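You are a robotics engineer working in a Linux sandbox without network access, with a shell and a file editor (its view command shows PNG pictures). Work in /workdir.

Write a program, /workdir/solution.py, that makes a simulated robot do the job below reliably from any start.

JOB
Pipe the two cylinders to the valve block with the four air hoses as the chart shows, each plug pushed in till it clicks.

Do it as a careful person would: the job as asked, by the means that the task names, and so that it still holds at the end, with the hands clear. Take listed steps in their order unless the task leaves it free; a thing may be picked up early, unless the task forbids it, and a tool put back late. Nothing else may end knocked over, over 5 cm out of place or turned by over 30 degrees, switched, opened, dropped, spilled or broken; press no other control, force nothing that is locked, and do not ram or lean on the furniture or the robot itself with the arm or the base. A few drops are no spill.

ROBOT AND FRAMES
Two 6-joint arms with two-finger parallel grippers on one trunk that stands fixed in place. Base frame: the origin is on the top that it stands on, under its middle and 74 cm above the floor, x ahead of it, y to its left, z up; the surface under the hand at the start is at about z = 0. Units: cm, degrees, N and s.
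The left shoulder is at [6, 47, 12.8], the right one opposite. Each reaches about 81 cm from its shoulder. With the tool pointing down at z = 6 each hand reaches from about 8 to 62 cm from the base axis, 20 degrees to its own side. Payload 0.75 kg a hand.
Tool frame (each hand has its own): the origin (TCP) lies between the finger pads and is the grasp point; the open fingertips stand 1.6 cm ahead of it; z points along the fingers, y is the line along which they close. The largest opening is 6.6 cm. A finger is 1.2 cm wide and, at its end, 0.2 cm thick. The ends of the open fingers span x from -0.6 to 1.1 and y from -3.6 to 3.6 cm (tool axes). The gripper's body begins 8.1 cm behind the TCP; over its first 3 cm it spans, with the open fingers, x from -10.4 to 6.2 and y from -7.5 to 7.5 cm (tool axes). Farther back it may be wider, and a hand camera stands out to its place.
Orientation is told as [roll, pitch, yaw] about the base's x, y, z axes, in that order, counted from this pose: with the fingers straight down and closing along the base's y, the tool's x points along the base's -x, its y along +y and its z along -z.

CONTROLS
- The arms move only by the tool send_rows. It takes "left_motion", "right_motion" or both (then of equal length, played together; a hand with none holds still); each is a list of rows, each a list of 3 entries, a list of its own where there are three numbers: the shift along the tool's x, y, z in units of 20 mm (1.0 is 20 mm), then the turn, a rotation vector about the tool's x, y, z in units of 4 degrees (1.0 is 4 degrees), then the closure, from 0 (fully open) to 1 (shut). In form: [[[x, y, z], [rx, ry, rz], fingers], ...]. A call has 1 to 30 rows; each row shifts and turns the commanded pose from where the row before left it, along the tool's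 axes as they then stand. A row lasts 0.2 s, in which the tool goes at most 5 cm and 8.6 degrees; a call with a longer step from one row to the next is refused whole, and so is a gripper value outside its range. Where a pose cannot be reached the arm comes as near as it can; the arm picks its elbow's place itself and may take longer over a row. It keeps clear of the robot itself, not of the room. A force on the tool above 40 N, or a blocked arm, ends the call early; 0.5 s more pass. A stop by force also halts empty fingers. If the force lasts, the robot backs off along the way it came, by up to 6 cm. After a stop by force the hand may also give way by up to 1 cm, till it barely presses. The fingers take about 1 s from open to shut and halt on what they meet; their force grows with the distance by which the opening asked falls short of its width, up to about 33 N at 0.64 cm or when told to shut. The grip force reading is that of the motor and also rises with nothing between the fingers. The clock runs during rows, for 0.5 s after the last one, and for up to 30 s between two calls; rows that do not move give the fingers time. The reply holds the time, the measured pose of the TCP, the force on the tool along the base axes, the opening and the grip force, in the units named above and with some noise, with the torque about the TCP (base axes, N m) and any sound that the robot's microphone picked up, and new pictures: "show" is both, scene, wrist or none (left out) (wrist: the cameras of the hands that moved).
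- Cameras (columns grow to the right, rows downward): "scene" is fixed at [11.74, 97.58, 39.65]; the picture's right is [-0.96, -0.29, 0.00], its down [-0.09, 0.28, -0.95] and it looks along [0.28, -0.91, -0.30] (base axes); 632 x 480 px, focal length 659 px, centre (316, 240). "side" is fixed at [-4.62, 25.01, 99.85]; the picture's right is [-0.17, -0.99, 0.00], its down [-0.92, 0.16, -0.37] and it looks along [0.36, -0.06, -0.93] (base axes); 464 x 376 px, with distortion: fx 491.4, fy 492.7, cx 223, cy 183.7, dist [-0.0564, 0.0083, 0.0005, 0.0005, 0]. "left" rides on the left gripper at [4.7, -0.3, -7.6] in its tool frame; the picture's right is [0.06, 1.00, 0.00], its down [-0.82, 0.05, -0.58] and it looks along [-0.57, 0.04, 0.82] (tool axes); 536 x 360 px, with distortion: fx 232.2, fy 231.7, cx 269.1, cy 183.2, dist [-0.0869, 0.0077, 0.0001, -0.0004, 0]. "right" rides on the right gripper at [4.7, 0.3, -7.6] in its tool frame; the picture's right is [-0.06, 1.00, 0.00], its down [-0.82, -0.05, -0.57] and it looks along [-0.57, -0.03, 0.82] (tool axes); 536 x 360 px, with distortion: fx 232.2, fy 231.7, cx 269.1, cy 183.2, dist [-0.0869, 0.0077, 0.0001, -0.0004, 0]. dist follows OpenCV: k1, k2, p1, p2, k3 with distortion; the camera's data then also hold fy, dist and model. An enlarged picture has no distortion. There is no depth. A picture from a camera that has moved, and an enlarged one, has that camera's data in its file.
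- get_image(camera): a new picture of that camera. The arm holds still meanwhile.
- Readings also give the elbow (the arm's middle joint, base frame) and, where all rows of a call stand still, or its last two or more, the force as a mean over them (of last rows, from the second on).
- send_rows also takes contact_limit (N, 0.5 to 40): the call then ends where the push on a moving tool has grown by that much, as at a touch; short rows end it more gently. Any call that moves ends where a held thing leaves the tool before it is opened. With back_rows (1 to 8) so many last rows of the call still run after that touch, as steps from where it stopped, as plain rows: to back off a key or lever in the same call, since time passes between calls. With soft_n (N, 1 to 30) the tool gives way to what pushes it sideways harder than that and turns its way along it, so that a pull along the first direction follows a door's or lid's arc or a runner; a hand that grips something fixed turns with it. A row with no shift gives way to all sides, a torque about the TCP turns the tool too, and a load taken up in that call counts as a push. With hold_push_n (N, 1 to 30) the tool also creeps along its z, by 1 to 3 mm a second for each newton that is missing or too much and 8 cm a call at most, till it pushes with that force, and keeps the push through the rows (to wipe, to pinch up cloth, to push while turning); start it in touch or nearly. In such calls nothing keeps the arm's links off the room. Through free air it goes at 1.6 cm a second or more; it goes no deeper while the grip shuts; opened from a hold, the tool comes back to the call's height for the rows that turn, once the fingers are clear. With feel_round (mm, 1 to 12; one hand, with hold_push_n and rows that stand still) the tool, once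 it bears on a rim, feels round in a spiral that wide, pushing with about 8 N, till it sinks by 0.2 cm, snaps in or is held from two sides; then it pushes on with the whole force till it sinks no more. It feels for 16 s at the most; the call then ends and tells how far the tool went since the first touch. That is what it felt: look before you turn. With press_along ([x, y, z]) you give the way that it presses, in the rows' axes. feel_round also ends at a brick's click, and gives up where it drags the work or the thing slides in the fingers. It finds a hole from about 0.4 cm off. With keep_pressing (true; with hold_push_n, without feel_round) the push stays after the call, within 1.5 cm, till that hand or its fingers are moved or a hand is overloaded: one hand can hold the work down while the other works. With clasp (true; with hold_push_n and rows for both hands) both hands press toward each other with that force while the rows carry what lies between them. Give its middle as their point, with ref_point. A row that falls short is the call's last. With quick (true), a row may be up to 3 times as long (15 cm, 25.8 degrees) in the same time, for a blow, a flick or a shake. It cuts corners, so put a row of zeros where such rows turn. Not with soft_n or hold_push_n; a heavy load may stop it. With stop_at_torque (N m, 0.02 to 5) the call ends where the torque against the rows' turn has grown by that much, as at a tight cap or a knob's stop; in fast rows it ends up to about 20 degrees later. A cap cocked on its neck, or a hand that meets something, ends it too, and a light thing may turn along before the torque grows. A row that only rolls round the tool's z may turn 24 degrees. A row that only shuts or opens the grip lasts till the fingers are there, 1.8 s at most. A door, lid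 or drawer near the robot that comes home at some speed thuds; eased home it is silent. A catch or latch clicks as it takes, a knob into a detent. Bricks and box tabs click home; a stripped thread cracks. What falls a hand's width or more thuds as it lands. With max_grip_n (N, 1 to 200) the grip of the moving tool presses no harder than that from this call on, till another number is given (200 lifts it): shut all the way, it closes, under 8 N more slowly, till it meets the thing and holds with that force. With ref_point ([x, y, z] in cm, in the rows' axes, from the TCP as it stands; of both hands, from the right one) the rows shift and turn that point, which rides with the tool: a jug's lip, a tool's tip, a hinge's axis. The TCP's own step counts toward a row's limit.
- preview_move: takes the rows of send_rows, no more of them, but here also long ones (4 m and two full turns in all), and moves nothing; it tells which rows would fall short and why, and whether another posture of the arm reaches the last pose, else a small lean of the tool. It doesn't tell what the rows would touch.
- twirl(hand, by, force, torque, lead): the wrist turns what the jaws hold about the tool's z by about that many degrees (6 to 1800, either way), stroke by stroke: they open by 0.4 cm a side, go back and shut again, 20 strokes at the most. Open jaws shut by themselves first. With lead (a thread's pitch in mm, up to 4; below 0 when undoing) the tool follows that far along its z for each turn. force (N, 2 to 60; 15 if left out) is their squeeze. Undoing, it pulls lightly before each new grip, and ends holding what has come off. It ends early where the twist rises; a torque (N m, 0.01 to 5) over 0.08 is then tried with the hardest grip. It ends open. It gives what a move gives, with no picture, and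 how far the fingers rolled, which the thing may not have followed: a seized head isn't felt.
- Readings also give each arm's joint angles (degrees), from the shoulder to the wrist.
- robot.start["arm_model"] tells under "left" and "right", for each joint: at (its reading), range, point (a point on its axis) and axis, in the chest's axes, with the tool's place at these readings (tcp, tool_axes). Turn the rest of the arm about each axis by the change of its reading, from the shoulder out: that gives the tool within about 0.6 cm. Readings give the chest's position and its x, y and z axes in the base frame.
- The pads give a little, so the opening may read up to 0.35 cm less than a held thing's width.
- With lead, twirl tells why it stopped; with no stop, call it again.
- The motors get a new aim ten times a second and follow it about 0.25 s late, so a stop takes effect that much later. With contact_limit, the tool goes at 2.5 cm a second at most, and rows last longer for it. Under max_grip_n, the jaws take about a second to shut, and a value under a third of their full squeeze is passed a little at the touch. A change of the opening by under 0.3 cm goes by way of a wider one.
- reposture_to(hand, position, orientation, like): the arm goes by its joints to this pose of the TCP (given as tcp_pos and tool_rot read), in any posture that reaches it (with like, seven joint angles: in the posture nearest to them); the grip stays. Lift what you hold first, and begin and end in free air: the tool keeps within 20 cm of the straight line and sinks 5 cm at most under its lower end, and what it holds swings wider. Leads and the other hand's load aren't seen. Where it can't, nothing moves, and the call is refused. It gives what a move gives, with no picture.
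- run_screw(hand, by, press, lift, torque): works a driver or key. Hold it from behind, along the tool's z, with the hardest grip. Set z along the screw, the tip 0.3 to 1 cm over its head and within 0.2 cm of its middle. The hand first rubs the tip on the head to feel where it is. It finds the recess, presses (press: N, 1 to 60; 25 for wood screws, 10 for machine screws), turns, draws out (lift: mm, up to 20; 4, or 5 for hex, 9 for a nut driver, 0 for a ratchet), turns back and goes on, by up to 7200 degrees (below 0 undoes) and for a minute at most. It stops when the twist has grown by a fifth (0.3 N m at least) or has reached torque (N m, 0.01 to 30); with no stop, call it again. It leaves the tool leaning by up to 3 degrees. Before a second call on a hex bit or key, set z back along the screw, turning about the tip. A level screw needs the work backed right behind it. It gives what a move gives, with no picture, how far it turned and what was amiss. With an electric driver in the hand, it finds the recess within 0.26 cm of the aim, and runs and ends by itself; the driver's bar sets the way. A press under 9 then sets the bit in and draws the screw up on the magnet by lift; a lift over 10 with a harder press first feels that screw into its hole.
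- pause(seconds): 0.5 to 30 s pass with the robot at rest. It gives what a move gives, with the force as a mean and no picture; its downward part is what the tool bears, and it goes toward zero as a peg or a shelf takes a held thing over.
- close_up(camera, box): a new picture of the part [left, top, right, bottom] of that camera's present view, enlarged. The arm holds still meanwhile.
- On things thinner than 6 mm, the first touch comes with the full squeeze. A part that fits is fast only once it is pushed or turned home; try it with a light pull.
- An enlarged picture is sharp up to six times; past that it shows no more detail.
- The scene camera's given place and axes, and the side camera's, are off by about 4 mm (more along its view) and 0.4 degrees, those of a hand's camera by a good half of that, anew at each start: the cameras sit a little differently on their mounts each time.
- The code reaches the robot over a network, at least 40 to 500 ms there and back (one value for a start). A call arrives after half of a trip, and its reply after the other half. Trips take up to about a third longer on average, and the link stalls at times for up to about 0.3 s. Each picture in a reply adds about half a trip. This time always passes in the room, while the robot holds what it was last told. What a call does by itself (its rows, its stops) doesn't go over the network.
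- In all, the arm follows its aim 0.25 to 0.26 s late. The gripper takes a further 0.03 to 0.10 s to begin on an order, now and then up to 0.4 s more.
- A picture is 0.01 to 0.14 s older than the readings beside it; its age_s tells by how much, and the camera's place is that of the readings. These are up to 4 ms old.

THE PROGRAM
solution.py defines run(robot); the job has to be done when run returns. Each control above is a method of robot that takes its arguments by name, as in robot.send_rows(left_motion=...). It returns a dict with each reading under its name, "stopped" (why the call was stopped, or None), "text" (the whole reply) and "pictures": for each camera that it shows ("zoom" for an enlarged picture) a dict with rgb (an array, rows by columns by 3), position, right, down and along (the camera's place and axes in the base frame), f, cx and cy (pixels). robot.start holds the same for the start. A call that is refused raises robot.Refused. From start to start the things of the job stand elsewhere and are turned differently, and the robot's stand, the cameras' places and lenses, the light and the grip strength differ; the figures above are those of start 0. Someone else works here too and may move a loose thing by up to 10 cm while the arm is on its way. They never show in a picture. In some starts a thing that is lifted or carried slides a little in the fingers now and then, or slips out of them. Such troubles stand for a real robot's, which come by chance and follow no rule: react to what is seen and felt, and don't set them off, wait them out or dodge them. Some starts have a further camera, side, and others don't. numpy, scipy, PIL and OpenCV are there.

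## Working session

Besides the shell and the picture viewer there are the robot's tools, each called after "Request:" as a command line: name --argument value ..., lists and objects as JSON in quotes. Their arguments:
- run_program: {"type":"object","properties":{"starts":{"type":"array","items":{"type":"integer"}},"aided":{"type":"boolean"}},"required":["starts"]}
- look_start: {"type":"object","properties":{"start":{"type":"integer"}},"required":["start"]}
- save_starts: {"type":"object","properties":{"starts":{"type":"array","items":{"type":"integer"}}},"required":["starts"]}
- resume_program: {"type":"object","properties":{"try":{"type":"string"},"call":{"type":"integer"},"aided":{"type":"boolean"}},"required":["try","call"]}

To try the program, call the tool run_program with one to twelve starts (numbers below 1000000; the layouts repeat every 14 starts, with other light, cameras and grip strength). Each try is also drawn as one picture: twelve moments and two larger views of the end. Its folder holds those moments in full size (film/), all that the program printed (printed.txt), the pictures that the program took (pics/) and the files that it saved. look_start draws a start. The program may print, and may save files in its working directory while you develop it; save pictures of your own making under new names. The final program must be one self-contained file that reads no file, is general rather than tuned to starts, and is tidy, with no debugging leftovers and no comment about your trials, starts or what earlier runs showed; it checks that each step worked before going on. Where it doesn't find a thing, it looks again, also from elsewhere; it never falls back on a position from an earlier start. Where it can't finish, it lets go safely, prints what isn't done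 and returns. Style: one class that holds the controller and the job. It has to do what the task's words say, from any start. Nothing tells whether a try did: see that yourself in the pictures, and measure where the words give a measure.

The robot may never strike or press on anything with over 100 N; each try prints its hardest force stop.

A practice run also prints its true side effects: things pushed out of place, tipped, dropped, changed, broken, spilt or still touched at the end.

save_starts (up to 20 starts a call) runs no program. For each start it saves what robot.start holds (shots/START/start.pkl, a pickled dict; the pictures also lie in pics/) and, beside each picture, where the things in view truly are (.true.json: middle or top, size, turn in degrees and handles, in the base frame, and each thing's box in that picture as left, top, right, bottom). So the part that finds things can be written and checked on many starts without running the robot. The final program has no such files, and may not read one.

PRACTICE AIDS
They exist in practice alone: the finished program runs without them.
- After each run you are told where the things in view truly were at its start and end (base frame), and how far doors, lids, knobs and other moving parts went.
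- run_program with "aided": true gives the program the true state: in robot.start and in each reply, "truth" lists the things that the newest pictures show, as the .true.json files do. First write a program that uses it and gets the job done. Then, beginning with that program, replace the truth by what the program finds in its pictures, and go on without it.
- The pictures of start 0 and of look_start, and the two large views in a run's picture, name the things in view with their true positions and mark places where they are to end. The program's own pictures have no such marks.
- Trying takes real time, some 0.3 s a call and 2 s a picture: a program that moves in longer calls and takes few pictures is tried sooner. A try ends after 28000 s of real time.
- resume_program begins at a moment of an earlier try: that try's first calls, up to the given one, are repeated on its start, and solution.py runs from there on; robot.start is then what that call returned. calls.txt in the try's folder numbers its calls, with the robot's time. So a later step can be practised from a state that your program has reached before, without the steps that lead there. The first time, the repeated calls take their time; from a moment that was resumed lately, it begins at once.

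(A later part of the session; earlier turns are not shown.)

```bash
cd /workdir; sed -n 361,710p dev/p4_job.py
```

```text
                    for score, at, way in self.loose_plugs(self.look(), colour)]
            score, at, way = max(seen, key=lambda plug: plug[0], default=(0, centre, along))
            self.note('near', round(score, 2), at, way)
            if score < 0.55:
                return None
            if np.linalg.norm(at - centre) < 2 and angle_between(way, along) < 25:
                plug = self.measure_lying(colour, at, way, 0.6)
                if plug is None or plug.beside < 0.08 or not ends:
                    return plug
                self.part_hoses(plug, ends.pop(-1 if plug.ahead > plug.behind + 0.05 else 0))
            centre, along = at, way
        return None

    def check_hold(self, colour, view=None):
        """Measures the plug between the fingers."""
        if not 0.95 < self.opening() < 1.4:
            raise RuntimeError('the plug is not between the fingers')
        view = self.in_hand(view or self.look(self.where(HELD_CENTRE), 2.5))
        fit = fit_held_plug(view, colour, *((self.held.centre, self.held.along) if self.held else (HELD_CENTRE, HELD_ALONG)))
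        fit.tip = fit.centre + fit.along * PLUG_HALF
        fit.shallow = (fit.centre - HELD_CENTRE) @ np.cross(HELD_ALONG, np.eye(3)[1])
        barrel = covered(view, [fit.centre + turned(BARREL) @ frame_of(fit.along, np.eye(3)[1]).T]) > 0
        fit.crossed = max((tint(view.rgb, other)[1][barrel] > 0.5).mean() for other in COLOURS[1:] if other != colour)
        self.note('held', fit.centre - HELD_CENTRE, round(angle_between(fit.along, UP), 1), round(fit.along[1] * 57, 1), round(fit.support, 2), 'sh', np.array([fit.shallow, fit.crossed]), view=view, fits=[fit])
        if fit.support < 0.15:
            raise RuntimeError('the plug is not seen between the fingers')
        if not 38 < angle_between(fit.along, UP) < 85 or np.linalg.norm(fit.centre - HELD_CENTRE - HELD_ALONG * 0.25) > 0.8:
            raise RuntimeError('the plug has slipped in the fingers')
        self.held = fit

    def take(self, colour, plug):
        grasp = self.plan_grasp(plug.centre, plug.along)
        if grasp is None:
            raise RuntimeError('the plug is out of reach')
        self.note('grasp', round(grasp.cost, 1), grasp.skew, grasp.angle)
        self.closure = 1 - grasp.opening / FULL_OPENING
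        self.line(grasp.place + UP * 2.2, grasp.axes, step=1.0)
        closer = self.measure_lying(colour, plug.centre, plug.along, 0.3)
        centre = closer.centre if closer and closer.support > 0.6 * plug.support else plug.centre
        self.set_down(UP * GRIP_AHEAD, np.r_[centre[:2], max(centre[2], 0.4)] - plug.along * 0.15)
        self.grip(0)
        self.shift(UP * 7)
        self.check_hold(colour)

    def find_plug(self, colour):
        """Looks for a loose plug of a colour from one place after another. Of two, it picks the left one."""
        anchors = [self.port(name) for name in self.seated if self.seated[name] == colour]
        mistaken = []
        for pose in self.reachable(SURVEY_POSES):
            self.closure = 0.0
            self.travel(*self.rise(), pose)
            choice = []
            for score, centre, along in self.loose_plugs(self.look(), colour)[:4]:
                grasp = self.plan_grasp(centre, along)
                self.note('plug', round(score, 2), (centre - self.origin) @ self.plate_axes, round(heading_of(along)), grasp and round(grasp.cost, 1))
                if (grasp and score > 0.7 and all(np.linalg.norm(centre - other) > 1 for other in mistaken)
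                        and all(np.linalg.norm(centre - anchor) < HOSE_LENGTH for anchor in anchors)):
                    choice.append((min(score, 1.05) + 0.003 * centre[1] - 0.02 * grasp.cost, centre, along))
            if choice:
                _, centre, along = max(choice, key=lambda plug: plug[0])
                plug = self.close_in(colour, centre, along)
                if plug:
                    return plug
                mistaken.append(centre)
        return None

    def first_reachable(self, poses):
        for pose in poses:
            if self.posture(*pose) is not None and min(self.room(*pose, 3)) > 1:
                return [pose]
        return []

    def waypoints(self, *spots):
        """Poses over the plate, each moved ahead or tilted as far as its reach needs."""
        return [pose for spot in spots for pose in self.first_reachable(
            self.over_plate(*np.add(spot, (dx, 0, 0, 0, tilt))) for dx in (0, 2, 4, 7) for tilt in (0, 8, 16))]

    def slide_out(self):
        """Poses that draw a hose lengthwise from under the others and lift it, away from the table's edge."""
        x = np.clip((self.pose()[0] - self.origin) @ self.plate_axes[:, 0], 14, 20)
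        return self.waypoints((x, 44, 4.5, -90, -30), (x - 2, 37, 24, -90, -30))

    def swing_tail(self, name):
        """Poses that let the hose hang and then trail, so that its free end comes to lie where the hand can take it."""
        trail = np.array(PORTS[name]) + level(TRAILS.get(name, 48))[:2] * 16
        return self.waypoints((13, 26, 39, -20, 20), (16, max(26, trail[1] + 8), 37, 45, 22), (*trail, 22, 40, 22))

    def lift_tail(self, name, anchor):
        """Poses that carry the free end of a hose, whose other end is in the port anchor, over the finished loops."""
        place, axes = self.pose()
        place = place + level(heading_of(self.port(anchor) - place)) * 6
        return (self.first_reachable((np.r_[place[:2], z], axes) for z in (TRAVEL_HEIGHT, 17, 14))
                + self.first_reachable([self.hover(self.port(name), self.plan_entry(name), 13)]))

    # Plugging in

    def entry_axes(self, heading):
        return grip_axes(-UP, np.cross(UP, level(heading))) @ grip_axes(self.held.along, np.eye(3)[1]).T

    def plan_entry(self, name):
        """The heading of the hand for pushing the held plug straight down into a port."""
        best = None
        wanted = -100 if name.startswith('LID') else -25
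        for heading in range(-120, 46, 5):
            axes = self.entry_axes(heading)
            place = self.port(name) + UP * 1.2 - axes @ self.held.centre
            back = place - axes[:, 2] * 4
            postures = [self.posture(spot, axes) for spot in (place, back, back + UP * 9, place + UP * 10)]
            if any(q is None for q in postures):
                continue
            body, fingers = self.room(place, axes, 2.4)
            cost = (abs(heading - wanted) * 0.02 + 2 * max(0, 2.5 - body) + 3 * max(0, 0.6 - fingers)
                    + max(0, 1.5 - self.room(back, axes, 2.4)[0]) + 0.1 * max(0, 35 - postures[0][4]))
            if body > 0.3 and fingers > 0 and (best is None or cost < best[0]):
                best = cost, heading
        self.note('entry', name, best)
        if best is None:
            raise RuntimeError('the plug sits too awkwardly in the fingers')
        return best[1]

    def hover(self, top, heading, height):
        axes = self.entry_axes(heading)
        return top + UP * height - axes @ self.held.tip, axes

    def sight_port(self, name, top, doubt):
        """Measures the held plug and the port under it in one picture and returns the port's middle."""
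        view = self.look((self.where(self.held.centre - self.held.along) + top) / 2, 2.2)
        self.check_hold(self.wanted[name], view)
        fit = fit_port(view, top, doubt, self.held.hulls)
        self.note('port', fit.centre - self.port(name), round(fit.support, 2), 'tip', self.where(self.held.tip) - fit.centre, 'tilt', self.pose()[1] @ self.held.along * 57, view=view, fits=[self.held, fit])
        return fit.centre if fit.support > 0.3 else top

    def enter(self, top):
        """Lowers the pin into the port, feeling round for it if need be. Tells whether it is in."""
        tip = self.held.tip
        for step in (0.45 + (self.where(tip) - top)[2], 0.25, 0.25, 0.25):
            self.follow([self.joints() + self.dip(tip)[1] * step])
            self.note('sunk', self.where(tip) - top)
            if (top - self.where(tip))[2] > 0.3 or self.force()[2] > 5.5:
                break
        if (top - self.where(tip))[2] < 0.3:
            self.call('send_rows', left_motion=[[[0, 0, 0], [0, 0, 0], 1]] * 5, hold_push_n=7, feel_round=3,
                      press_along=(self.reading()[1].T @ -UP).tolist())
            self.lag = np.zeros(6)
            self.note('FELT', self.where(tip) - top)
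        miss = self.where(tip) - top
        return miss[2] < -0.3 and np.hypot(*miss[:2]) < 0.6

    def press(self, top, clicks):
        """Presses the plug straight down till it has clicked and is home. The joints are soft: each is led by as
        much as its share of the load bends it, and only the shoulder moves on."""
        tip, start, shoulder = self.held.tip, self.joints(), np.eye(6)[1]
        poses = [self.forward(start + change) for change in np.eye(6) / 10]
        levers = np.array([(self.where(tip) - place - axes @ tip)[2] for place, axes in poses]) / np.radians(10)
        since_click = 0
        for push in (8, 12, 15, 18, 20, 22, 24):
            clicked = self.clicks > clicks
            if (top - self.where(tip))[2] > (0.93 if clicked else 1.3) or since_click > 1:
                break
            self.lead((start - self.joints()) * (1 - shoulder) + JOINT_PLAY * shoulder + push * levers / JOINT_STIFFNESS)
            since_click += clicked and push > 8
            self.note('push', push, self.where(tip) - top, self.joints() - start, clicked)

    def pull_up(self, top):
        for _ in range(3):
            self.nudge(self.held.tip, UP * np.clip((top - self.where(self.held.tip))[2] + 1.4, 0, 1.2))

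    def release(self, name):
        self.seated[name] = self.wanted[name]
        self.held = None
        self.grip(2.4)
        self.shift(-self.pose()[1][:, 2] * 4, step=1.5)
        self.shift(UP * 9)

    def insert(self, name, via):
        heading = self.plan_entry(name)
        top = self.port(name)
        place, axes = self.hover(top, heading, 9)
        self.travel(*via, (place - level(heading) * 2, axes))
        self.check_hold(self.wanted[name])
        heading = self.plan_entry(name)
        self.line(*self.hover(top, heading, 1.8), step=2.0)
        clicks = self.clicks
        for _ in range(3):
            top = self.sight_port(name, top, 0.6)
            if angle_between(self.pose()[1] @ self.held.along, -UP) > 3:
                self.line(*self.hover(top, self.plan_entry(name), 1.2), step=1.0)
            self.creep(self.held.tip, top, 0.7, within=0.2, tries=3)
            top = self.sight_port(name, top, 0.3)
            self.creep(self.held.tip, top, 0.35)
            self.note('aim', self.where(self.held.tip) - top)
            if self.enter(top):
                self.press(top, clicks)
            self.note('RESULT', name, self.clicks > clicks, self.where(self.held.tip) - top, self.lag)
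            self.relax()
            if self.clicks > clicks:
                break
            self.sight_port(name, top, 0.3)
            self.pull_up(top)
        else:
            raise RuntimeError(f'the plug did not click into {name}')
        self.release(name)

    # Checking and mending

    def check_port(self, name):
        """Tells whether the right plug stands in a port, and whether it is home. Looks from several sides if not."""
        stands = False
        for pose in self.reachable((*(PORTS[name] - level(yaw)[:2] * 17.5), TRAVEL_HEIGHT, yaw, 5) for yaw in CHECK_HEADINGS):
            if min(self.room(*pose, 1)) < 2:
                continue
            self.closure = 1 - 1 / FULL_OPENING
            self.travel(*self.rise(), pose)
            view = self.look(self.port(name) + UP, 5)
            seen = colour_over_port(view, self.wanted[name], self.port(name), (0.32, 0.38, 0.44, 0.5, 1.6, 1.9, 2.2))
            self.note('check', name, seen, round(angle_between(view.place - self.port(name), UP)), view=view)
            stands = stands or np.median(seen[4:]) > 0.6
            if stands and seen[:4].min() > 0.6:
                return True, True
        return stands, False

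    def take_standing(self, name):
        """Takes the plug that stands in a port, the way it was put there, and returns the port's middle."""
        self.seated.pop(name, None)
        self.held = SimpleNamespace(centre=HELD_CENTRE, along=HELD_ALONG, tip=HELD_CENTRE + HELD_ALONG * PLUG_HALF)
        top = self.port(name)
        place, axes = self.hover(top, self.plan_entry(name), -0.7)
        back = place - axes[:, 2] * 4
        self.closure = 1 - 2.4 / FULL_OPENING
        self.travel(*self.rise(), (back + UP * 9, axes))
        self.line(back, axes, step=1.5)
        self.line(place, axes, step=1.0)
        self.creep(self.held.tip, top - UP * 0.7, 0, within=0.12, tries=4)
        self.grip(0)
        self.relax()
        self.check_hold(self.wanted[name])
        return top

    def reseat(self, name):
        self.press(self.take_standing(name), self.clicks)
        self.relax()
        self.release(name)

    def replug(self, name):
        """Lays a hose's free end out afresh, by way of the end that is in a port."""
        top = self.take_standing(name)
        for _ in range(2):
            self.pull_up(top)
        self.check_hold(self.wanted[name])
        self.insert(name, self.rise() + self.swing_tail(name))

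    # The job

    def anchor(self, name):
        """The port that already holds the other end of a port's hose, or None."""
        return next((other for other in self.seated if other != name and self.seated[other] == self.wanted[name]), None)

    def let_go(self, name, x=18):
        """Lays down a plug that the hand may hold, where it can be taken again, and leaves the hand open in free air."""
        self.held = None
        self.relax()
        place = (self.pose()[0] - self.origin) @ self.plate_axes
        if self.closure == 1 and self.opening() > 0.8:
            anchor = self.anchor(name)
            y, yaw = (min(PORTS[anchor][1] + 22, 33), -115) if anchor else (33, -90)
            heights = (2.2,) if place[0] > 11 and place[2] < 11 else (TRAVEL_HEIGHT, 2.2)
            self.travel(*self.rise() * (len(heights) - 1), *self.waypoints(*((x, y, z, yaw, -30) for z in heights)))
        self.grip(2.4)
        self.shift(UP * 6)

    def connect(self, name, choosy):
        colour, anchor = self.wanted[name], self.anchor(name)
        plug = self.find_plug(colour)
        if plug:
            self.take(colour, plug)
            if choosy and (self.held.shallow > 0.3 or self.held.crossed > 0.1):
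                raise RuntimeError('the plug is not held well')
            self.insert(name, self.lift_tail(name, anchor) if anchor else self.slide_out() + self.swing_tail(name))
        elif self.check_port(name)[0]:
            self.reseat(name)
        elif anchor:
            self.replug(anchor)
        else:
            raise RuntimeError(f'no {colour} plug was found within reach')

    def connect_all(self):
        """Does one hose after the other."""
        colours = [self.wanted[name] for name in ORDER]
        for colour in dict.fromkeys(colours):
            for attempt in range(8):
                name = next((name for name in ORDER if self.wanted[name] == colour and name not in self.seated), None)
                if name is None:
                    break
                try:
                    self.connect(name, attempt < 4)
                except (RuntimeError, self.robot.Refused) as trouble:
                    self.note('TROUBLE', trouble)
                    self.let_go(name, (18, 14, 21)[attempt % 3])

    def check_all(self):
        """Looks at each port, presses a raised plug home again, and returns the ports that are not right."""
        wrong = []
        for name in sorted(PORTS, key=lambda name: PORTS[name][1]):
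            stands, home = self.check_port(name)
            if stands and not home:
                try:
                    self.reseat(name)
                except (RuntimeError, self.robot.Refused) as trouble:
                    self.note('TROUBLE', trouble)
                    self.relax()
                    self.release(name)
                stands, home = self.check_port(name)
            self.seated.pop(name, None)
            if stands:
                self.seated[name] = self.wanted[name]
            if not home:
                wrong.append(name)
        return wrong

    def prepare(self):
        self.other.line(np.array([25, -40, 25.0]), FINGERS_DOWN)
        self.find_plate((np.array([x, y, 30.0]), FINGERS_DOWN) for x, y in PLATE_SPOTS)
        self.wanted = self.read_chart()
        caught = self.caught_hoses()
        self.other.adopt(np.r_[np.zeros(11), self.calibration[11:]])
        self.other.chart = self.chart
        for colour, side in caught:
            (self if side == self.sign else self.other).free_hose(colour)
            if side != self.sign:
                self.other.rest()

    def run(self):
        wrong = list(PORTS)
        try:
            self.prepare()
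            for _ in range(3):
                self.connect_all()
                wrong = self.check_all()
                if not wrong:
                    break
        except (RuntimeError, self.robot.Refused) as trouble:
            print('Stopped:', trouble)
            self.grip(3)
        self.travel(*self.rise(), self.over_plate(-10, 6, 24, -20, 30))
        self.look()
        print('DONE', self.seated, self.pops)
        if wrong:
            print('Not done: the plugs for', ', '.join(wrong))
```

```bash
cd /workdir; cat dev/p2_see.py; cat dev/ed.py dev/off2.py dev/dry.py dev/ev.py
```

```text
from p1_geo import *


# Pictures. A view holds a white-balanced picture, its lens, and the camera's place and axes.

def camera_pose(picture):
    u, _, v = np.linalg.svd(np.array([picture['right'], picture['down'], picture['along']]).T)
    return np.array(picture['position'], float), u @ v


def bent(view, flat):
    k1, k2 = view.bend[:2]
    square = np.minimum((flat ** 2).sum(-1, keepdims=True), 4)
    return flat * (1 + square * (k1 + square * k2))


def project(view, points):
    local = (points - view.place) @ view.axes
    return bent(view, local[..., :2] / np.maximum(local[..., 2:], 0.1)) * view.focal + view.middle


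def sight(view, pixels):
    """Directions in which the pixels look."""
    flat = seen = (pixels - view.middle) / view.focal
    for _ in range(12):
        flat = flat + seen - bent(view, flat)
    rays = np.concatenate([flat, np.ones_like(flat[..., :1])], -1) @ view.axes.T
    return rays / np.linalg.norm(rays, axis=-1, keepdims=True)


def on_plane(view, pixels, point, normal=UP):
    rays = sight(view, pixels)
    return view.place + rays * ((point - view.place) @ normal / (rays @ normal))[..., None]


def sample(image, pixels):
    """The image's values at a two-dimensional array of pixels."""
    return cv2.remap(image, pixels.astype(np.float32), None, cv2.INTER_LINEAR, borderMode=cv2.BORDER_REPLICATE)


def in_picture(view, pixels, margin=0):
    return ((pixels >= margin) & (pixels <= np.array(view.rgb.shape[1::-1]) - 1 - margin)).all(-1)


def grey_gains(rgb):
    """The factors that take the colour cast out of a picture of mostly grey things."""
    logs = np.log(rgb[::2, ::2].reshape(-1, 3) + 2.0)
    logs = logs[(logs.mean(1) > np.log(55)) & (logs.max(1) < np.log(250))]
    casts = logs - logs.mean(1, keepdims=True)
    cast = np.median(casts, 0)
    for _ in range(3):
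        off = np.linalg.norm(casts - cast, axis=1)
        cast = casts[off <= np.percentile(off, 60)].mean(0)
    return np.exp(-cast).astype(np.float32)


def tint(rgb, colour):
    """How much each pixel has of a colour: as a level that mixes linearly, and as a likeness from 0 to 1."""
    r, g, b = np.moveaxis(rgb, -1, 0)
    if colour == 'black':
        bright = rgb.max(-1)
        grey = np.clip(2 - (bright - rgb.min(-1)) / (0.25 * bright + 8), 0, 1)
        return -bright, np.clip(1.9 - bright / (0.42 * np.percentile(bright, 75) + 5), 0, 1) * grey
    amount, purity, full = {'red': (r - (g + b) / 2, r - np.maximum(g, b) - abs(g - b), 0.3),
                            'yellow': ((r + g) / 2 - b, np.minimum(r, g) - b - abs(r - g) / 2, 0.35),
                            'blue': (b - r, np.minimum(b - r, 2 * (g - r)), 0.4)}[colour]
    return amount, np.clip(purity / (rgb.max(-1) + 8) / full * 1.3 - 0.3, 0, 1)


def outline(view, place_points, part, spacing=3.0):
    """Points on the silhouette of a turned part, in its own frame, with their outward normals in the picture."""
    points = turned(part)
    pixels = project(view, place_points(points))
    hull = cv2.convexHull(pixels.astype(np.float32), returnPoints=False).ravel()
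    hull = np.r_[hull, hull[0]]
    sides = np.diff(pixels[hull], axis=0)
    lengths = np.linalg.norm(sides, axis=1) + 1e-9
    ends = np.r_[0, np.cumsum(lengths)]
    stops = np.linspace(0, ends[-1], int(np.clip(ends[-1] / spacing, 12, 300)), endpoint=False)
    side = np.searchsorted(ends, stops, 'right') - 1
    share = ((stops - ends[side]) / lengths[side])[:, None]
    normals = sides[side, ::-1] * [1, -1] / lengths[side, None]
    return points[hull[side]] * (1 - share) + points[hull[side + 1]] * share, normals, pixels[hull]


def outside(pixels, hulls, margin=2.0):
    return np.array([all(cv2.pointPolygonTest(hull.astype(np.float32), tuple(map(float, pixel)), True) < -margin
                         for hull in hulls) for pixel in pixels], bool)


def find_edges(amount, likeness, pixels, normals, reach, sign):
    """How far along each normal the best edge lies, and its strength. The tinted side is inside for sign 1,
    outside for sign -1; for sign 0 any edge counts."""
    steps = np.arange(-reach - 3, reach + 3.1, 0.5)
    across = pixels[:, None] + normals[:, None] * steps[:, None]
    aside = normals[:, None, ::-1] * [1, -1]
    levels, likes = (sum(sample(image, across + aside * k) for k in (-1, 0, 1)) / 3 for image in (amount, likeness))
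    fall = levels[:, 3:-7] - levels[:, 7:-3]
    change = np.clip((likes[:, :-10] - likes[:, 10:]) * sign, 0, 1) if sign else np.ones_like(fall)
    fall = np.maximum(fall * sign, 0) if sign else abs(fall)
    rows = np.arange(len(pixels))
    peaks = (fall[:, 1:-1] >= fall[:, :-2]) & (fall[:, 1:-1] >= fall[:, 2:])
    best = 1 + (peaks * (np.sqrt(fall) * change)[:, 1:-1] / (1 + (steps[6:-6] / reach) ** 2)).argmax(1)
    before, at, after = (fall[rows, best + k] for k in (-1, 0, 1))
    fine = np.clip((after - before) / (2 * np.maximum(2 * at - before - after, 1e-3)), -1, 1)
    strength = np.minimum(at / 12, 1) * np.minimum(change[rows, best] * 2, 1) * peaks[rows, best - 1]
    return steps[5 + best] + fine / 2, strength


def fit_parts(view, colour, parts, centre, frame, spread, start=np.zeros(5), reaches=(8, 5, 3, 2), hidden=()):
    """Fits turned parts, given as (profile, sign of the edge, weight), to the picture's edges. The five
    unknowns are shifts along the frame's axes and tilts about its last two; spread is how far each may be off."""
    amount, likeness = tint(view.rgb, colour)
    grey = view.rgb.mean(-1)

    def placed(x, points):
        return centre + (x[:3] + points @ turn([0, x[3], x[4]]).T) @ frame.T

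    x = np.array(start, float)
    for reach in reaches:
        found, covers = [], list(hidden)
        for profile, sign, weight in parts:
            points, normals, hull = outline(view, lambda p: placed(x, p), profile)
            pixels = project(view, placed(x, points))
            offsets, strength = find_edges(amount if sign else grey, likeness, pixels, normals, reach, sign)
            shown = in_picture(view, pixels, 4) & outside(pixels, hidden if sign else covers)
            found.append((points, normals, pixels + normals * offsets[:, None], strength * shown * weight))
            covers.append(hull)
        points, normals, edges, weights = (np.concatenate(column) for column in zip(*found))

        def misses(x):
            return ((project(view, placed(x, points)) - edges) * normals).sum(1)

        for _ in range(4):
            miss = misses(x)
            trust = np.sqrt(weights / (1 + (miss / (0.25 * reach)) ** 2)) / 0.9
            pull = 1 / spread / np.sqrt(1 + (x / spread / 2) ** 2)
            slopes = np.array([(misses(x + d) - miss) * 1e3 for d in np.eye(5) / 1e3]).T
            x = x - np.linalg.lstsq(np.vstack([slopes * trust[:, None], np.diag(pull)]),
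                                    np.r_[miss * trust, x * pull], rcond=None)[0]
    agree = (weights * (abs(misses(x)) < 1.2))[:len(found[0][0])]
    return SimpleNamespace(centre=placed(x, np.zeros(3)), along=frame @ turn([0, x[3], x[4]])[:, 0],
                           support=agree.mean(), hulls=covers[len(hidden):], dbg=(edges, weights, misses(x)))


def best_start(view, colour, profile, centre, frame, trials, margin=3.0):
    """Of the trial poses, given as for fit_parts, the one whose silhouette best encloses the colour."""
    likeness = cv2.GaussianBlur(tint(view.rgb, colour)[1], (0, 0), margin / 2)
    points, normals, _ = outline(view, lambda p: centre + p @ frame.T, profile, 2 * margin)
    turns = Rotation.from_rotvec(trials[:, 2:] * [0, 1, 1], degrees=True).as_matrix()
    pixels = project(view, centre + (trials[:, None, :3] + points @ turns.transpose(0, 2, 1)) @ frame.T)
    scores = (sample(likeness, pixels - normals * margin) - sample(likeness, pixels + normals * margin)).mean(1)
    return trials[scores.argmax()]


def trial_poses(*spans):
    return np.array(np.meshgrid(*spans)).reshape(5, -1).T.astype(float)


def fit_held_plug(view, colour, centre, along):
    """The plug between the fingers. The view, the expected pose and the result are in the tool's frame."""
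    frame = frame_of(along, np.eye(3)[1])
    trials = trial_poses(np.arange(-1.6, 1.61, 0.08), np.arange(-0.2, 0.21, 0.1), np.arange(-0.9, 0.91, 0.3), (-20, 0, 20), 0)
    start = best_start(view, colour, BARREL, centre, frame, trials)
    return fit_parts(view, colour, ((BARREL, 1, 1), (FERRULE, 0, 0.5), (PIN, 0, 0.5)), centre, frame,
                     np.array([1, 0.1, 0.5, 5, 2]), start * [1, 1, 1, 0.5, 1])


def fit_port(view, top, doubt, hidden=()):
    """The middle of the port that is expected at top."""
    frame = frame_of(UP, np.cross(UP, top - view.place))
    span = np.linspace(-doubt, doubt, int(doubt * 20) + 1)
    start = best_start(view, 'blue', COLLAR, top, frame, trial_poses(span, span, 0, 0, 0))
    return fit_parts(view, 'blue', ((COLLAR, 1, 1), (MOUTH, -1, 1)), top, frame,
                     np.array([0.1, 0.25, 0.2, 0.3, 0.3]), start, hidden=hidden)


def fit_lying_plug(view, colour, centre, along, doubt, hidden=()):
    """The loose plug that is expected at centre, seen from above."""
    frame = frame_of(along, np.cross(UP, along))
    span = np.linspace(-doubt, doubt, 13)
    start = best_start(view, colour, BARREL, centre, frame, trial_poses(span, span, 0, 0, np.arange(-18, 19, 6)))
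    return fit_parts(view, colour, ((BARREL, 1, 1), (FERRULE, 0, 0.5), (PIN, 0, 0.3)), centre, frame,
                     np.array([1, 1, 0.4, 2, 10]), start, hidden=hidden)


def colour_over_port(view, colour, top, heights):
    """How much of a colour shows at these heights over a port, on the near side of the barrel that should stand in it."""
    frame = frame_of(UP, view.place - top)
    barrel = project(view, top + UP * 1.3 + turned(BARREL) @ -frame.T)
    port = fit_port(view, top, 0.3, [cv2.convexHull(barrel.astype(np.float32))])
    spots = np.array([[[height, 0.63, aside] for aside in np.linspace(-0.12, 0.12, 5)] for height in heights])
    return sample(tint(view.rgb, colour)[1], project(view, port.centre + spots @ frame.T)).mean(1)


def covered(view, solids, grow=0):
    """A picture that is 1 where one of the convex solids shows."""
    mask = np.zeros(view.rgb.shape[:2], np.uint8)
    for points in solids:
        ahead = points[(points - view.place) @ view.axes[:, 2] > 0.8]
        if len(ahead) > 2:
            pixels = np.clip(project(view, ahead), -5000, 5000).astype(np.int32)
            cv2.fillConvexPoly(mask, cv2.convexHull(pixels), 1)
    return cv2.dilate(mask, np.ones((2 * grow + 1,) * 2, np.uint8)).astype(np.float32)


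def find_lying_plugs(view, colour, hidden, doubtful, cell=0.16):
    """Plugs of a colour on the table as (score, centre, along): a barrel with a hose at one end only.
    The picture is masked where hidden, and counts less where doubtful."""
    corner = np.r_[view.place[:2] - 36, PLUG_RADIUS]
    steps = np.arange(0, 72, cell)
    table = corner + np.stack([*np.meshgrid(steps, steps), np.zeros((len(steps),) * 2)], -1)
    pixels = project(view, table)
    slant = (table - view.place) @ view.axes
    shown = in_picture(view, pixels) & (slant[..., 2] > 0.55 * np.linalg.norm(slant, axis=-1))
    shown &= sample(hidden, pixels) < 0.5
    if not shown.any():
        return []
    flat = sample(view.rgb, pixels)
    amount, likeness = tint(flat, colour)
    if colour == 'black':
        filled = np.where(shown, -amount, np.median(-amount[shown])).clip(0, 255).astype(np.uint8)
        amount, least, cut = 1 + amount / (cv2.medianBlur(filled, 45) + 1.0), 0.55, 0.6
        amount = ndimage.grey_closing(amount, 3)
        likeness = 1 - np.max([tint(flat, other)[1] for other in COLOURS[1:]], 0)
    else:
        likeness, least, cut = ndimage.maximum_filter(likeness, 3), 15, 0.45
    strongest = ndimage.maximum_filter(cv2.GaussianBlur(amount * likeness * shown, (0, 0), 1.5), 13)
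    likeness = (np.clip((amount / np.maximum(strongest, least) - cut) / 0.25, 0, 1) * likeness * shown).astype(np.float32)
    global DBG; DBG = flat, likeness, corner
    blobs = cv2.GaussianBlur(likeness, (0, 0), 0.45 / cell)
    peaks = np.argwhere((blobs == ndimage.maximum_filter(blobs, 9)) & (blobs > 0.45))[:, ::-1]
    peaks = peaks[np.argsort(-blobs[peaks[:, 1], peaks[:, 0]])[:60]]
    shifts = (np.arange(-4, 5) + 1j * np.arange(-4, 5)[:, None]).ravel()
    headings = np.exp(1j * np.radians(np.arange(0, 360, 8)))
    found = []
    for peak in peaks:
        middles, ways = (a.reshape(-1, 1) for a in np.meshgrid(peak[0] + 1j * peak[1] + shifts, headings))

        def seen(along, across):
            spots = middles + ways * (np.array(along)[:, None] + 1j * np.array(across)).ravel() / cell
            return sample(likeness, np.stack([spots.real, spots.imag], -1)).reshape(-1, len(along), len(across))

        def line(sign):
            return seen(sign * np.array([2.5, 3.0, 3.5, 4.0]), np.arange(-0.6, 0.61, 0.2)).max(2).mean(1)

        body = seen((-1.1, -0.7, -0.3, 0.2, 0.6, 1), (-0.42, 0, 0.42))
        barrel = np.min([part.mean((1, 2)) for part in (body[:, :3], body[:, 3:], body[..., ::2])], 0)
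        beside = seen((-0.9, -0.3, 0.3, 0.9), (-1, 1)).mean((1, 2)) + seen((-1.8, 1.65), (-0.55, 0.55)).mean((1, 2))
        scores = barrel - 0.6 * beside + 0.25 * (line(-1) - line(1)) - 0.2 * seen((-1.8, -1.6), (-0.15, 0, 0.15)).min((1, 2))
        best = scores.argmax()
        middle, way = middles[best, 0] * cell, ways[best, 0]
        centre = corner + [middle.real, middle.imag, 0]
        score = scores[best] - 0.25 * sample(doubtful, project(view, centre[None, None]))[0, 0]
        found.append((score, centre, np.array([way.real, way.imag, 0])))
    found.sort(key=lambda plug: -plug[0])
    return [plug for k, plug in enumerate(found)
            if plug[0] > 0.5 and all(np.linalg.norm(plug[1] - better[1]) > 1.2 for better in found[:k])]


def find_fingertips(brightest, expected):
    """The outer corners of the two open fingers, in a picture that holds each pixel's brightest value."""
    corners = []
    for (u, v), inward in zip(expected, (1, -1)):
        offsets = np.stack(np.meshgrid(np.arange(-22, 22, 0.25), np.arange(-22, 22, 0.25)), -1)
        patch = sample(brightest, offsets + [u, v])
        dark = patch < (np.percentile(patch, 8) + np.percentile(patch, 60)) / 2
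        labels = ndimage.label(ndimage.binary_opening(dark, iterations=2))[0]
        finger = offsets[labels == np.bincount(labels[labels > 0]).argmax()]
        corners.append(finger[(finger @ [0.54 * inward, -0.84]).argmax()] + [u, v])
    return np.array(corners)


def find_rings(view):
    """Pixels of the holes in all blue rings. A hole shows as a gap in the blue or, in a small ring, as a dark spot."""
    r, b = view.rgb[..., 0], view.rgb[..., 2]
    blue, bright = (cv2.GaussianBlur(image, (0, 0), 0.6) for image in ((b - r) / (b + r + 30), b))
    dark = 1 - bright / (ndimage.grey_closing(bright, 9) + 1)
    holes = []
    for small, threshold in product((False, True), (0.2, 0.27, 0.14)):
        labels = ndimage.label(blue > threshold)[0]
        for number, box in enumerate(ndimage.find_objects(labels), 1):
            ring = labels[box] == number
            disc = ndimage.binary_fill_holes(ring)
            gap = disc & ~ring
            if not 35 < disc.sum() < (250 if small else 3000) or gap.sum() > 0.35 * disc.sum():
                continue
            if small:
                depth = np.maximum(dark[box] - 0.2, 0) * ndimage.binary_erosion(disc)
            else:
                depth = np.maximum(0.9 * np.median(blue[box][ring]) - blue[box], 0) * ndimage.binary_dilation(gap) * disc
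            pixels = np.argwhere(disc)
            short, long = 2 * np.sqrt(abs(np.linalg.eigvalsh(np.cov(pixels.T))))
            if not depth.any() or short < 0.4 * long or disc.sum() < 0.9 * np.pi * short * long:
                continue
            hole = np.array(ndimage.center_of_mass(depth))
            centred = np.linalg.norm(hole - pixels.mean(0)) < 0.45 * long
            hole = hole[::-1] + [box[1].start, box[0].start]
            if centred and all(np.linalg.norm(hole - other) > 5 for other in holes):
                holes.append(hole)
    return np.array(holes).reshape(-1, 2)


def match_pattern(seen, model, most_turn, most_shift, tolerance):
    """Pairs (model index, seen index) for the similarity that lays most model points on seen ones."""
    seen, model = seen[:, 0] + 1j * seen[:, 1], model[:, 0] + 1j * model[:, 1]
    best, pairs = 0, []
    for a, b in zip(*np.triu_indices(len(model), 1)):
        for i, j in zip(*np.nonzero(~np.eye(len(seen), dtype=bool))):
            scale = (seen[j] - seen[i]) / (model[b] - model[a])
            shift = abs(seen[i] - model[a])
            if abs(np.log(abs(scale) + 1e-9)) > 0.25 or abs(np.angle(scale, deg=True)) > most_turn or shift > most_shift:
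                continue
            gaps = abs((seen[i] + (model - model[a]) * scale)[:, None] - seen)
            allowed = tolerance + 0.08 * np.minimum(abs(model - model[a]), abs(model - model[b]))
            score = np.maximum(1 - (gaps.min(1) / allowed) ** 2, 0).sum() - 0.3 * shift / most_shift
            if score > best:
                best = score
                pairs = [(k, n) for k, n in enumerate(gaps.argmin(1))
                         if gaps[k, n] < allowed[k] and gaps[:, n].argmin() == k]
    return pairs
def sub(f,a,b,n=1):
    s=open(f).read();assert a in s,(f,a);open(f,'w').write(s.replace(a,b,n))
def cut(f,a,b,new):
    s=open(f).read();i=s.index(a);j=s.index(b,i);open(f,'w').write(s[:i]+new+s[j:])
from devlog import *
import glob
from lib import mont,load
def logof(run): return pickle.load(open(sorted(glob.glob(f'/workdir/runs/{run}*'))[0]+'/log.pkl','rb'))
def restore(run,cls=Job):
    L=logof(run);n=int(sorted(glob.glob(f'/workdir/runs/{run}*'))[0].split('start')[1]);a=cls(SimpleNamespace(start=load(n%14)));a.note=lambda *w,**k:None
    a.gains=grey_gains([o for o in L if o.get('pictures')][1]['pictures']['left']['rgb'])
    a.adopt([x for x in L if x.get('side','left')=='left'][-1]['cal'])
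    return a,L
def at(a,L,i):
    a.now=[x for x in L[:i] if 'left_gripper_width' in x][-1];a.seated=L[i-1]['seated'];a.adopt(L[i-1]['cal'])
    return a.view_of(list(L[i-1]['pictures'].values())[0])
# kinematic stand-in built on a logged moment
from off2 import *
class Dry:
    class Refused(Exception): pass
    def __init__(s,start,o): s.start=start;s.o=dict(o);s.pic=list(o['pictures'].values())[0];s.width=.28;s.o['stopped']=None;s.o['text']='heard: snap'
    def send_rows(s,**k):
        o=s.o=dict(s.o);o['pictures']={}
        for h in('left','right'):
            p=np.array(o[h+'_tcp_pos']);R=Rotation.from_euler('xyz',o[h+'_tool_rot'],degrees=True).as_matrix()@FINGERS_DOWN
            for d,r,g in k.get(h+'_motion',[]):
                m=3 if k.get('quick') else 1
                assert np.linalg.norm(d)<=2.5*m and np.linalg.norm(r)<=2.15*m,(d,r)
                p=p+R@d*2;R=R@turn(r,4);o['time']=round(o['time']+.2,1);o[h+'_gripper_width']=s.width if g==1 else round(6.6*(1-g),2)
            o[h+'_tcp_pos']=p.tolist();o[h+'_tool_rot']=Rotation.from_matrix(R@FINGERS_DOWN).as_euler('xyz',degrees=True).tolist()
        return o
    def get_image(s,camera): return dict(s.o,pictures={camera:s.pic})
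    def close_up(s,camera,box): return dict(s.o,pictures={'zoom':s.pic})
def dry(run,i,cls=X):
    b,L=restore(run);r=Dry(b.robot.start,L[i-1]);a=cls(r);a.gains=b.gains;a.adopt(L[i-1]['cal']);a.chart=L[i-1]['chart'];a.now=[x for x in L[:i] if 'left_tcp_pos' in x][-1];r.o.update({k:v for k,v in a.now.items() if k.startswith(('left_','right_','time'))});r.o['truth']=[]
    return a
import sys,re,glob
for pat in sys.argv[1:]:
  for run in sorted(glob.glob(f'/workdir/runs/{pat}*')):
    print('==',run[14:]);n=''
    for l in open(run+'/trace.txt'):
        l=l.rstrip()
        m=re.match(r'(\d+) ',l)
        if m:n=m.group(1)
        if re.search(r'TROUBLE|pop|thud|stopped in|Stopped|FELT|> leg',l): print('  ',n if not m else '',l.strip()[:170])
        elif 'RESULT' in l: print('  ',n,l.strip()[:l.strip().index(']')+1])
        elif '> check' in l and not '[1. 1. 1. 1. 1. 1. 1.]' in l: print('  ',n,l.strip())
```

```bash
cd /workdir; cat dev/exp_swing.py; cat dev/tails.py dev/fin.py dev/tl.py dev/tag.py dev/fits.py; cp -r dev dev_038; nproc; df -h /workdir | tail -1
```

```text
from devlog import *
class E(X):
    def snap(s,colour):
        for cam in ('scene','side'):
            if cam in s.robot.start['pictures']:
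                o=s.call('get_image',camera=cam)
                print('   TAIL',cam,[((np.array(t['centre'])-s.origin).round(0),t['tilt']) for t in o['truth'] if t['name']==colour+' hose plug'])
    def run(s):
        s.other.line(np.array([25, -40, 25.0]), FINGERS_DOWN)
        s.find_plate((np.array([x, y, 30.0]), FINGERS_DOWN) for x, y in PLATE_SPOTS)
        s.wanted=dict(zip(PORTS,('blue','yellow','red','black','blue','red','black','yellow')))
        s.wanted['LID UP']='black'
        for name in ('2','LID UP'):
            c=s.wanted[name];s.take(c,s.find_plug(c))
            s.travel(*s.slide_out()[:1]);s.snap(c)
            for w in s.waypoints((15,37,24,-90,-30),(15,28,39,-20,20),(25,31,37,5,22),(20,30,26,10,22),(11,26,20,15,25)):
                s.travel(w);s.snap(c)
            s.insert(name,[]);s.snap(c)
from off2 import *
import os
ROW={1:18.3,6:18.3,12:18.3,2:28.3,7:28.3,9:28.3,10:28.3}
for pat in sys.argv[1:]:
  for run in sorted(glob.glob(f'/workdir/runs/{pat}*')):
    run=os.path.basename(run);n=int(run.split('start')[1]);row=ROW.get(n%14,23.3)
    if not os.path.exists(f'/workdir/runs/{run}/log.pkl'): continue
    L=logof(run);done=set();s=''
    for o in L:
        if not o.get('pictures') or not o['tag'].startswith(('fetch','find_plug')): continue
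        for port,c in o['seated'].items():
            if port in done: continue
            done.add(port)
            if list(o['seated'].values()).count(c)>1: continue
            P=[(np.array(t['centre'])-[row,15,0]).round(0).astype(int) for t in o['truth'] if t['name']==c+' hose plug' and np.hypot(*(np.array(t['centre'][:2])-[row,15]-PORTS[port]))>1]
            s+=f' {port}:{P[0] if P else None}'
    print(run,s)
from off2 import *
import os
ROW={1:18.3,6:18.3,12:18.3,2:28.3,7:28.3,9:28.3,10:28.3}
def final(run):
    n=int(run.split('start')[1]);row=ROW.get(n%14,23.3);L=logof(run);st={}
    for o in L[-14:]:
        for t in o.get('truth') or []:
            if 'hose plug' in t['name']:
                c=np.array(t['centre'])-[row,15,0]
                for p,xy in PORTS.items():
                    if np.hypot(*(c[:2]-xy))<1.2: st[p]=(t['name'][:3],c[2],t['tilt'],c[:2]-xy)
    return st
if __name__=='__main__':
  for pat in sys.argv[1:]:
    for run in sorted(glob.glob(f'/workdir/runs/{pat}*')):
        run=os.path.basename(run)
        if not os.path.exists(f'/workdir/runs/{run}/log.pkl'): continue
        st=final(run);print(run,' | '.join(f"{p} {st[p][0]} {st[p][1]:.1f} {st[p][2]}" if p in st else p+' -' for p in PORTS))
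# first survey picture after each first end was seated
from off2 import *
import os
ims=[]
for pat in sys.argv[2:]:
  for run in sorted(glob.glob(f'/workdir/runs/{pat}*')):
    run=os.path.basename(run);L=logof(run);done=set()
    for i,o in enumerate(L):
        if not o.get('pictures') or not o['tag'].startswith('find_plug'): continue
        for port,c in o['seated'].items():
            if port in done: continue
            done.add(port)
            if port in sys.argv[1].split(','):
                im=o['pictures']['left']['rgb'][::-1,::-1].copy();im=np.clip(im*(150/np.percentile(im,70)),0,255).astype(np.uint8)
                cv2.putText(im,f'{run} {i+1} {port}',(3,15),0,.55,(255,0,255),2);ims.append(im)
mont(ims,3,'/workdir/v/a.png')
import sys,re
from lib import *
def pics(run,pat,cam=None):
    L=pickle.load(open(sorted(glob.glob(f'/workdir/runs/{run}*'))[0]+'/log.pkl','rb'))
    for i,o in enumerate(L):
        if re.search(pat,o['tag']):
            for k,p in o.get('pictures',{}).items():
                if cam is None or k in cam: yield i+1,o,k,p
if __name__=='__main__':
    ims=[];a=sys.argv
    lo,hi=(map(int,a[5].split(':')) if len(a)>5 else (0,9999))
    for i,o,k,p in pics(a[1],a[2],a[3].split(',')):
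        if not lo<=i<=hi: continue
        im=p['rgb'].copy()
        if k=='scene': im=im[:400,100:520].copy()
        cv2.putText(im,f"{i} {o['tag']}",(3,15),0,.55,(255,0,255),2);ims.append(im)
    mont(ims[:16],int(a[4]),'/workdir/v/a.png');print(len(ims))
import sys,re
from lib import *
a=sys.argv;F=pickle.load(open(sorted(glob.glob(f'/workdir/runs/{a[1]}*'))[0]+'/fits.pkl','rb'))
lo,hi=map(int,a[3].split(':'));crop=len(a)>5
ims=[cv2.imdecode(j,1)[...,::-1] for i,k,j in F if re.search(a[2],k) and lo<=i<=hi]
if crop: ims=[np.vstack([im[:20,:200],im[:,168:368]]) for im in ims]
print(len(ims));mont(ims[:int(a[4])*(3 if not crop else 3)],int(a[4]),'/workdir/v/a.png')
2
/dev/vda        252G  6.4G   75G   8% /
```

```bash
cd /workdir; grep -h "> grasp" runs/03[4-7]*/trace.txt | awk '{print $3}' | sort -n | uniq -c | tr '\n' ';'; echo; grep -n "grasp\|> down\|> plug\|TROUBLE" runs/037_start21/trace.txt | sed -n 20,60p; grep -h "set_down" runs/03[5-7]*/trace.txt | grep -v start21 | sed 's/.*F \[//; s/\].*//' | awk -F, '{print int($3/2)*2}' | sort -n | uniq -c | tr '\n' ';'
```

```text
     71 0.0;      2 0.1;      1 0.2;      1 0.5;      1 0.6;      1 0.7;      6 0.8;      1 0.9;      1 1.0;      1 1.2;      2 1.5;      7 2.0;      3 2.1;      2 2.4;      2 2.6;      1 3.0;      1 3.3;      1 3.6;      1 3.8;      1 4.2;      1 5.5;
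275:    > grasp 0.0 0 60
283:    > down [ 0.06 -0.02 -0.01]
322:    > plug 1.15 [10.79 17.76  0.65] 104 1.9
328:    > grasp 2.0 0 60
335:    > TROUBLE stopped in row 1 (left hand): the force on the tool passed its limit at 49 N (the readings are from after the stop); the commanded pose is now the measured one
341:    > plug 1.17 [10.77 17.74  0.65] 104 1.9
342:    > plug 0.52 [11.56 14.06  0.65] -64 2.0
348:    > grasp 2.0 0 60
356:    > TROUBLE stopped in row 1 (left hand): the force on the tool passed its limit at 46 N (the readings are from after the stop); the commanded pose is now the measured one
362:    > plug 1.16 [10.74 17.83  0.65] 104 1.9
368:    > grasp 2.6 0 55
375:    > TROUBLE stopped in row 1 (left hand): the force on the tool passed its limit at 48 N (the readings are from after the stop); the commanded pose is now the measured one
381:    > plug 1.14 [10.75 17.77  0.65] 104 1.9
387:    > grasp 2.1 0 60
394:    > TROUBLE stopped in row 1 (left hand): the force on the tool passed its limit at 48 N (the readings are from after the stop); the commanded pose is now the measured one
400:    > plug 1.11 [10.71 17.69  0.65] 104 1.9
401:    > plug 0.52 [11.02 14.01  0.65] -104 3.1
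407:    > grasp 2.6 0 55
415:    > TROUBLE stopped in row 1 (left hand): the force on the tool passed its limit at 52 N (the readings are from after the stop); the commanded pose is now the measured one
421:    > plug 1.09 [10.69 17.73  0.65] 104 1.9
422:    > plug 0.51 [11.   14.21  0.65] -96 3.1
428:    > grasp 2.1 0 60
435:    > TROUBLE stopped in row 1 (left hand): the force on the tool passed its limit at 51 N (the readings are from after the stop); the commanded pose is now the measured one
441:    > plug 1.12 [10.84 17.67  0.65] 104 1.9
447:    > grasp 2.1 0 60
455:    > TROUBLE stopped in row 1 (left hand): the force on the tool passed its limit at 52 N (the readings are from after the stop); the commanded pose is now the measured one
461:    > plug 1.16 [23.41 20.97  0.65] 88 2.1
462:    > plug 0.58 [22.51 -2.39  0.65] 88 2.7
463:    > plug 0.57 [23.07 17.29  0.65] -112 2.7
464:    > plug 0.55 [23.2   9.61  0.65] -88 2.0
470:    > grasp 2.4 -12 60
478:    > down [ 0.04  0.09 -0.04]
518:    > plug 0.58 [12.99 42.33  0.65] 80 0.0
519:    > plug 0.5 [10.37 26.34  0.65] 56 2.1
522:    > plug 0.67 [12.86 43.21  0.65] 88 0.0
527:    > plug 0.62 [10.71 26.69  0.65] 72 0.9
528:    > plug 0.56 [ 9.9  25.57  0.65] 72 0.8
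531:    > plug 0.62 [  2.56 -38.63   0.65] 176 None
532:    > plug 0.51 [  2.55 -40.23   0.65] -176 None
535:    > plug 0.65 [13.3  42.65  0.65] 64 0.0
601:    > plug 0.65 [ 5.66 23.9   0.65] -104 1.9
      1 -2;    442 0;     59 2;     34 4;     16 6;      9 8;      4 10;      4 12;      5 14;      3 16;      4 18;      4 20;      1 22;      1 24;      1 26;      2 28;      3 30;      2 32;      2 34;
```

```bash
cd /workdir/dev; python fits.py 037_start23 held 310:325 3
```

```text
1
```

View /workdir/v/a.png

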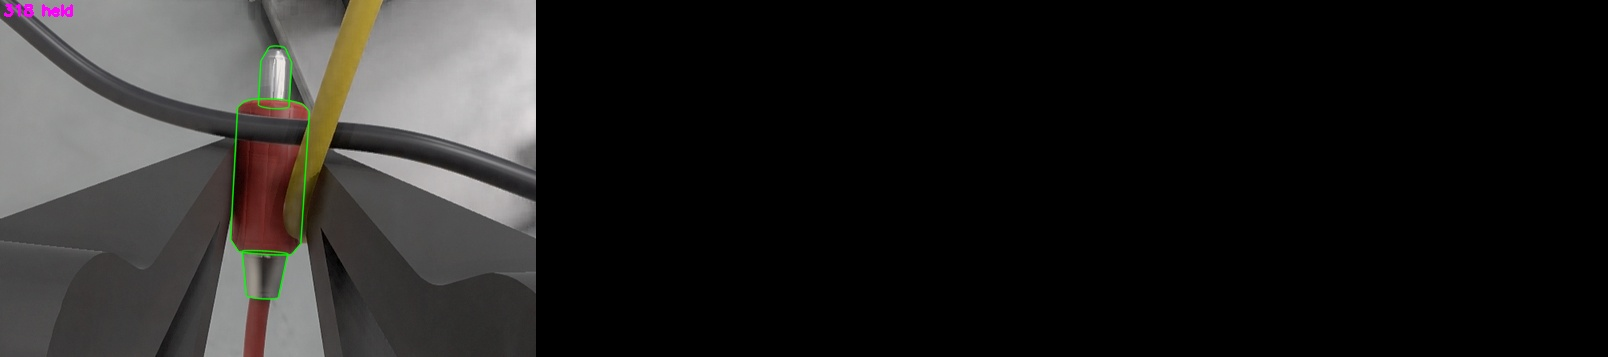

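```bash
cd /workdir; for f in runs/03[5-7]*/trace.txt; do grep -H -B3 "> down" $f | awk -v f=$f '/set_down/{split($0,a,"F \\["); split(a[2],b,","); z=b[3]+0; s=s" "z; if(z>m)m=z} /> down/{ if(m>7) print f, s, substr($0,index($0,"> down")); s=""; m=0}'; done | cut -c6-120; sed -n 328,336p runs/037_start21/trace.txt
```

```text
035_start10/trace.txt  -0.1 1.6 7.9 > down [ 0.1  -0.07  0.08]
035_start11/trace.txt  1.3 4 9.1 > down [-0.01  0.    0.06]
036_start14/trace.txt  1.2 7.5 10.7 > down [0.25 0.38 0.15]
036_start15/trace.txt  0.6 4.1 7.5 > down [-0.03  0.01 -0.01]
036_start16/trace.txt  1 3.6 7.3 > down [ 0.13 -0.11  0.27]
036_start17/trace.txt  1.3 4.6 7.2 > down [ 0.08 -0.15  0.18]
036_start18/trace.txt  1 11.9 22.9 > down [ 0.05 -0.02  0.42]
036_start18/trace.txt  1.9 13.2 20 > down [ 0.03 -0.5   0.72]
036_start18/trace.txt  -0.3 5 8.4 > down [ 0.14 -0.15  0.39]
036_start18/trace.txt  1.1 3.4 7.1 > down [-0.01  0.08  0.06]
036_start18/trace.txt  3 8.2 10.9 > down [ 0.05 -0.33  0.21]
036_start20/trace.txt  1.9 7.3 13 > down [ 0.08 -0.1   0.35]
036_start20/trace.txt  1.1 5.9 11.1 > down [0.07 0.07 0.19]
037_start20/trace.txt  0.2 3.2 8.5 > down [ 0.15 -0.02  0.04]
037_start26/trace.txt  9.9 14.7 17.5 > down [0.58 0.01 0.32]
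037_start26/trace.txt  1.2 8.5 15.2 > down [-0.01  0.04  0.38]
037_start26/trace.txt  14.8 24.5 35.4 > down [ 0.91 -0.21  1.08]
037_start26/trace.txt  1 9.6 15.5 > down [ 0.17 -0.36  0.56]
    > grasp 2.0 0 60
197 take<connect 310.0 [10.92 16.98  3.84] F [-1.1, 0.8, 4.2] w 2.06   
198 PIC measure_lying<take ('blue', array([10.8, 17.7,  0.7]), 90)  
    > lying [38.94 32.88  0.61] [-0.18  0.98 -0.  ] 0.94 clutter [0. 0. 0.]
199 creep<set_down 311.3 [10.98 16.93  3.8 ] F [-9.7, 4.8, 19.8] w 2.17   
200 creep<set_down 312.1 [11.03 16.92  3.78] F [-14.9, 7.5, 30.5] w 2.23   
201 set_down<take 313.1 [11.22 16.9   3.74] F [2.4, -3.2, 0.5] w 2.3  stopped in row 1 (left hand): the force on the tool passed its limit at 49 N (the readings 
    > TROUBLE stopped in row 1 (left hand): the force on the tool passed its limit at 49 N (the readings are from after the stop); the commanded pose is now the measured one
202 lead<relax 314.0 [11.17 16.86  3.7 ] F [2.8, -1.6, 0.3] w 1.98   
```

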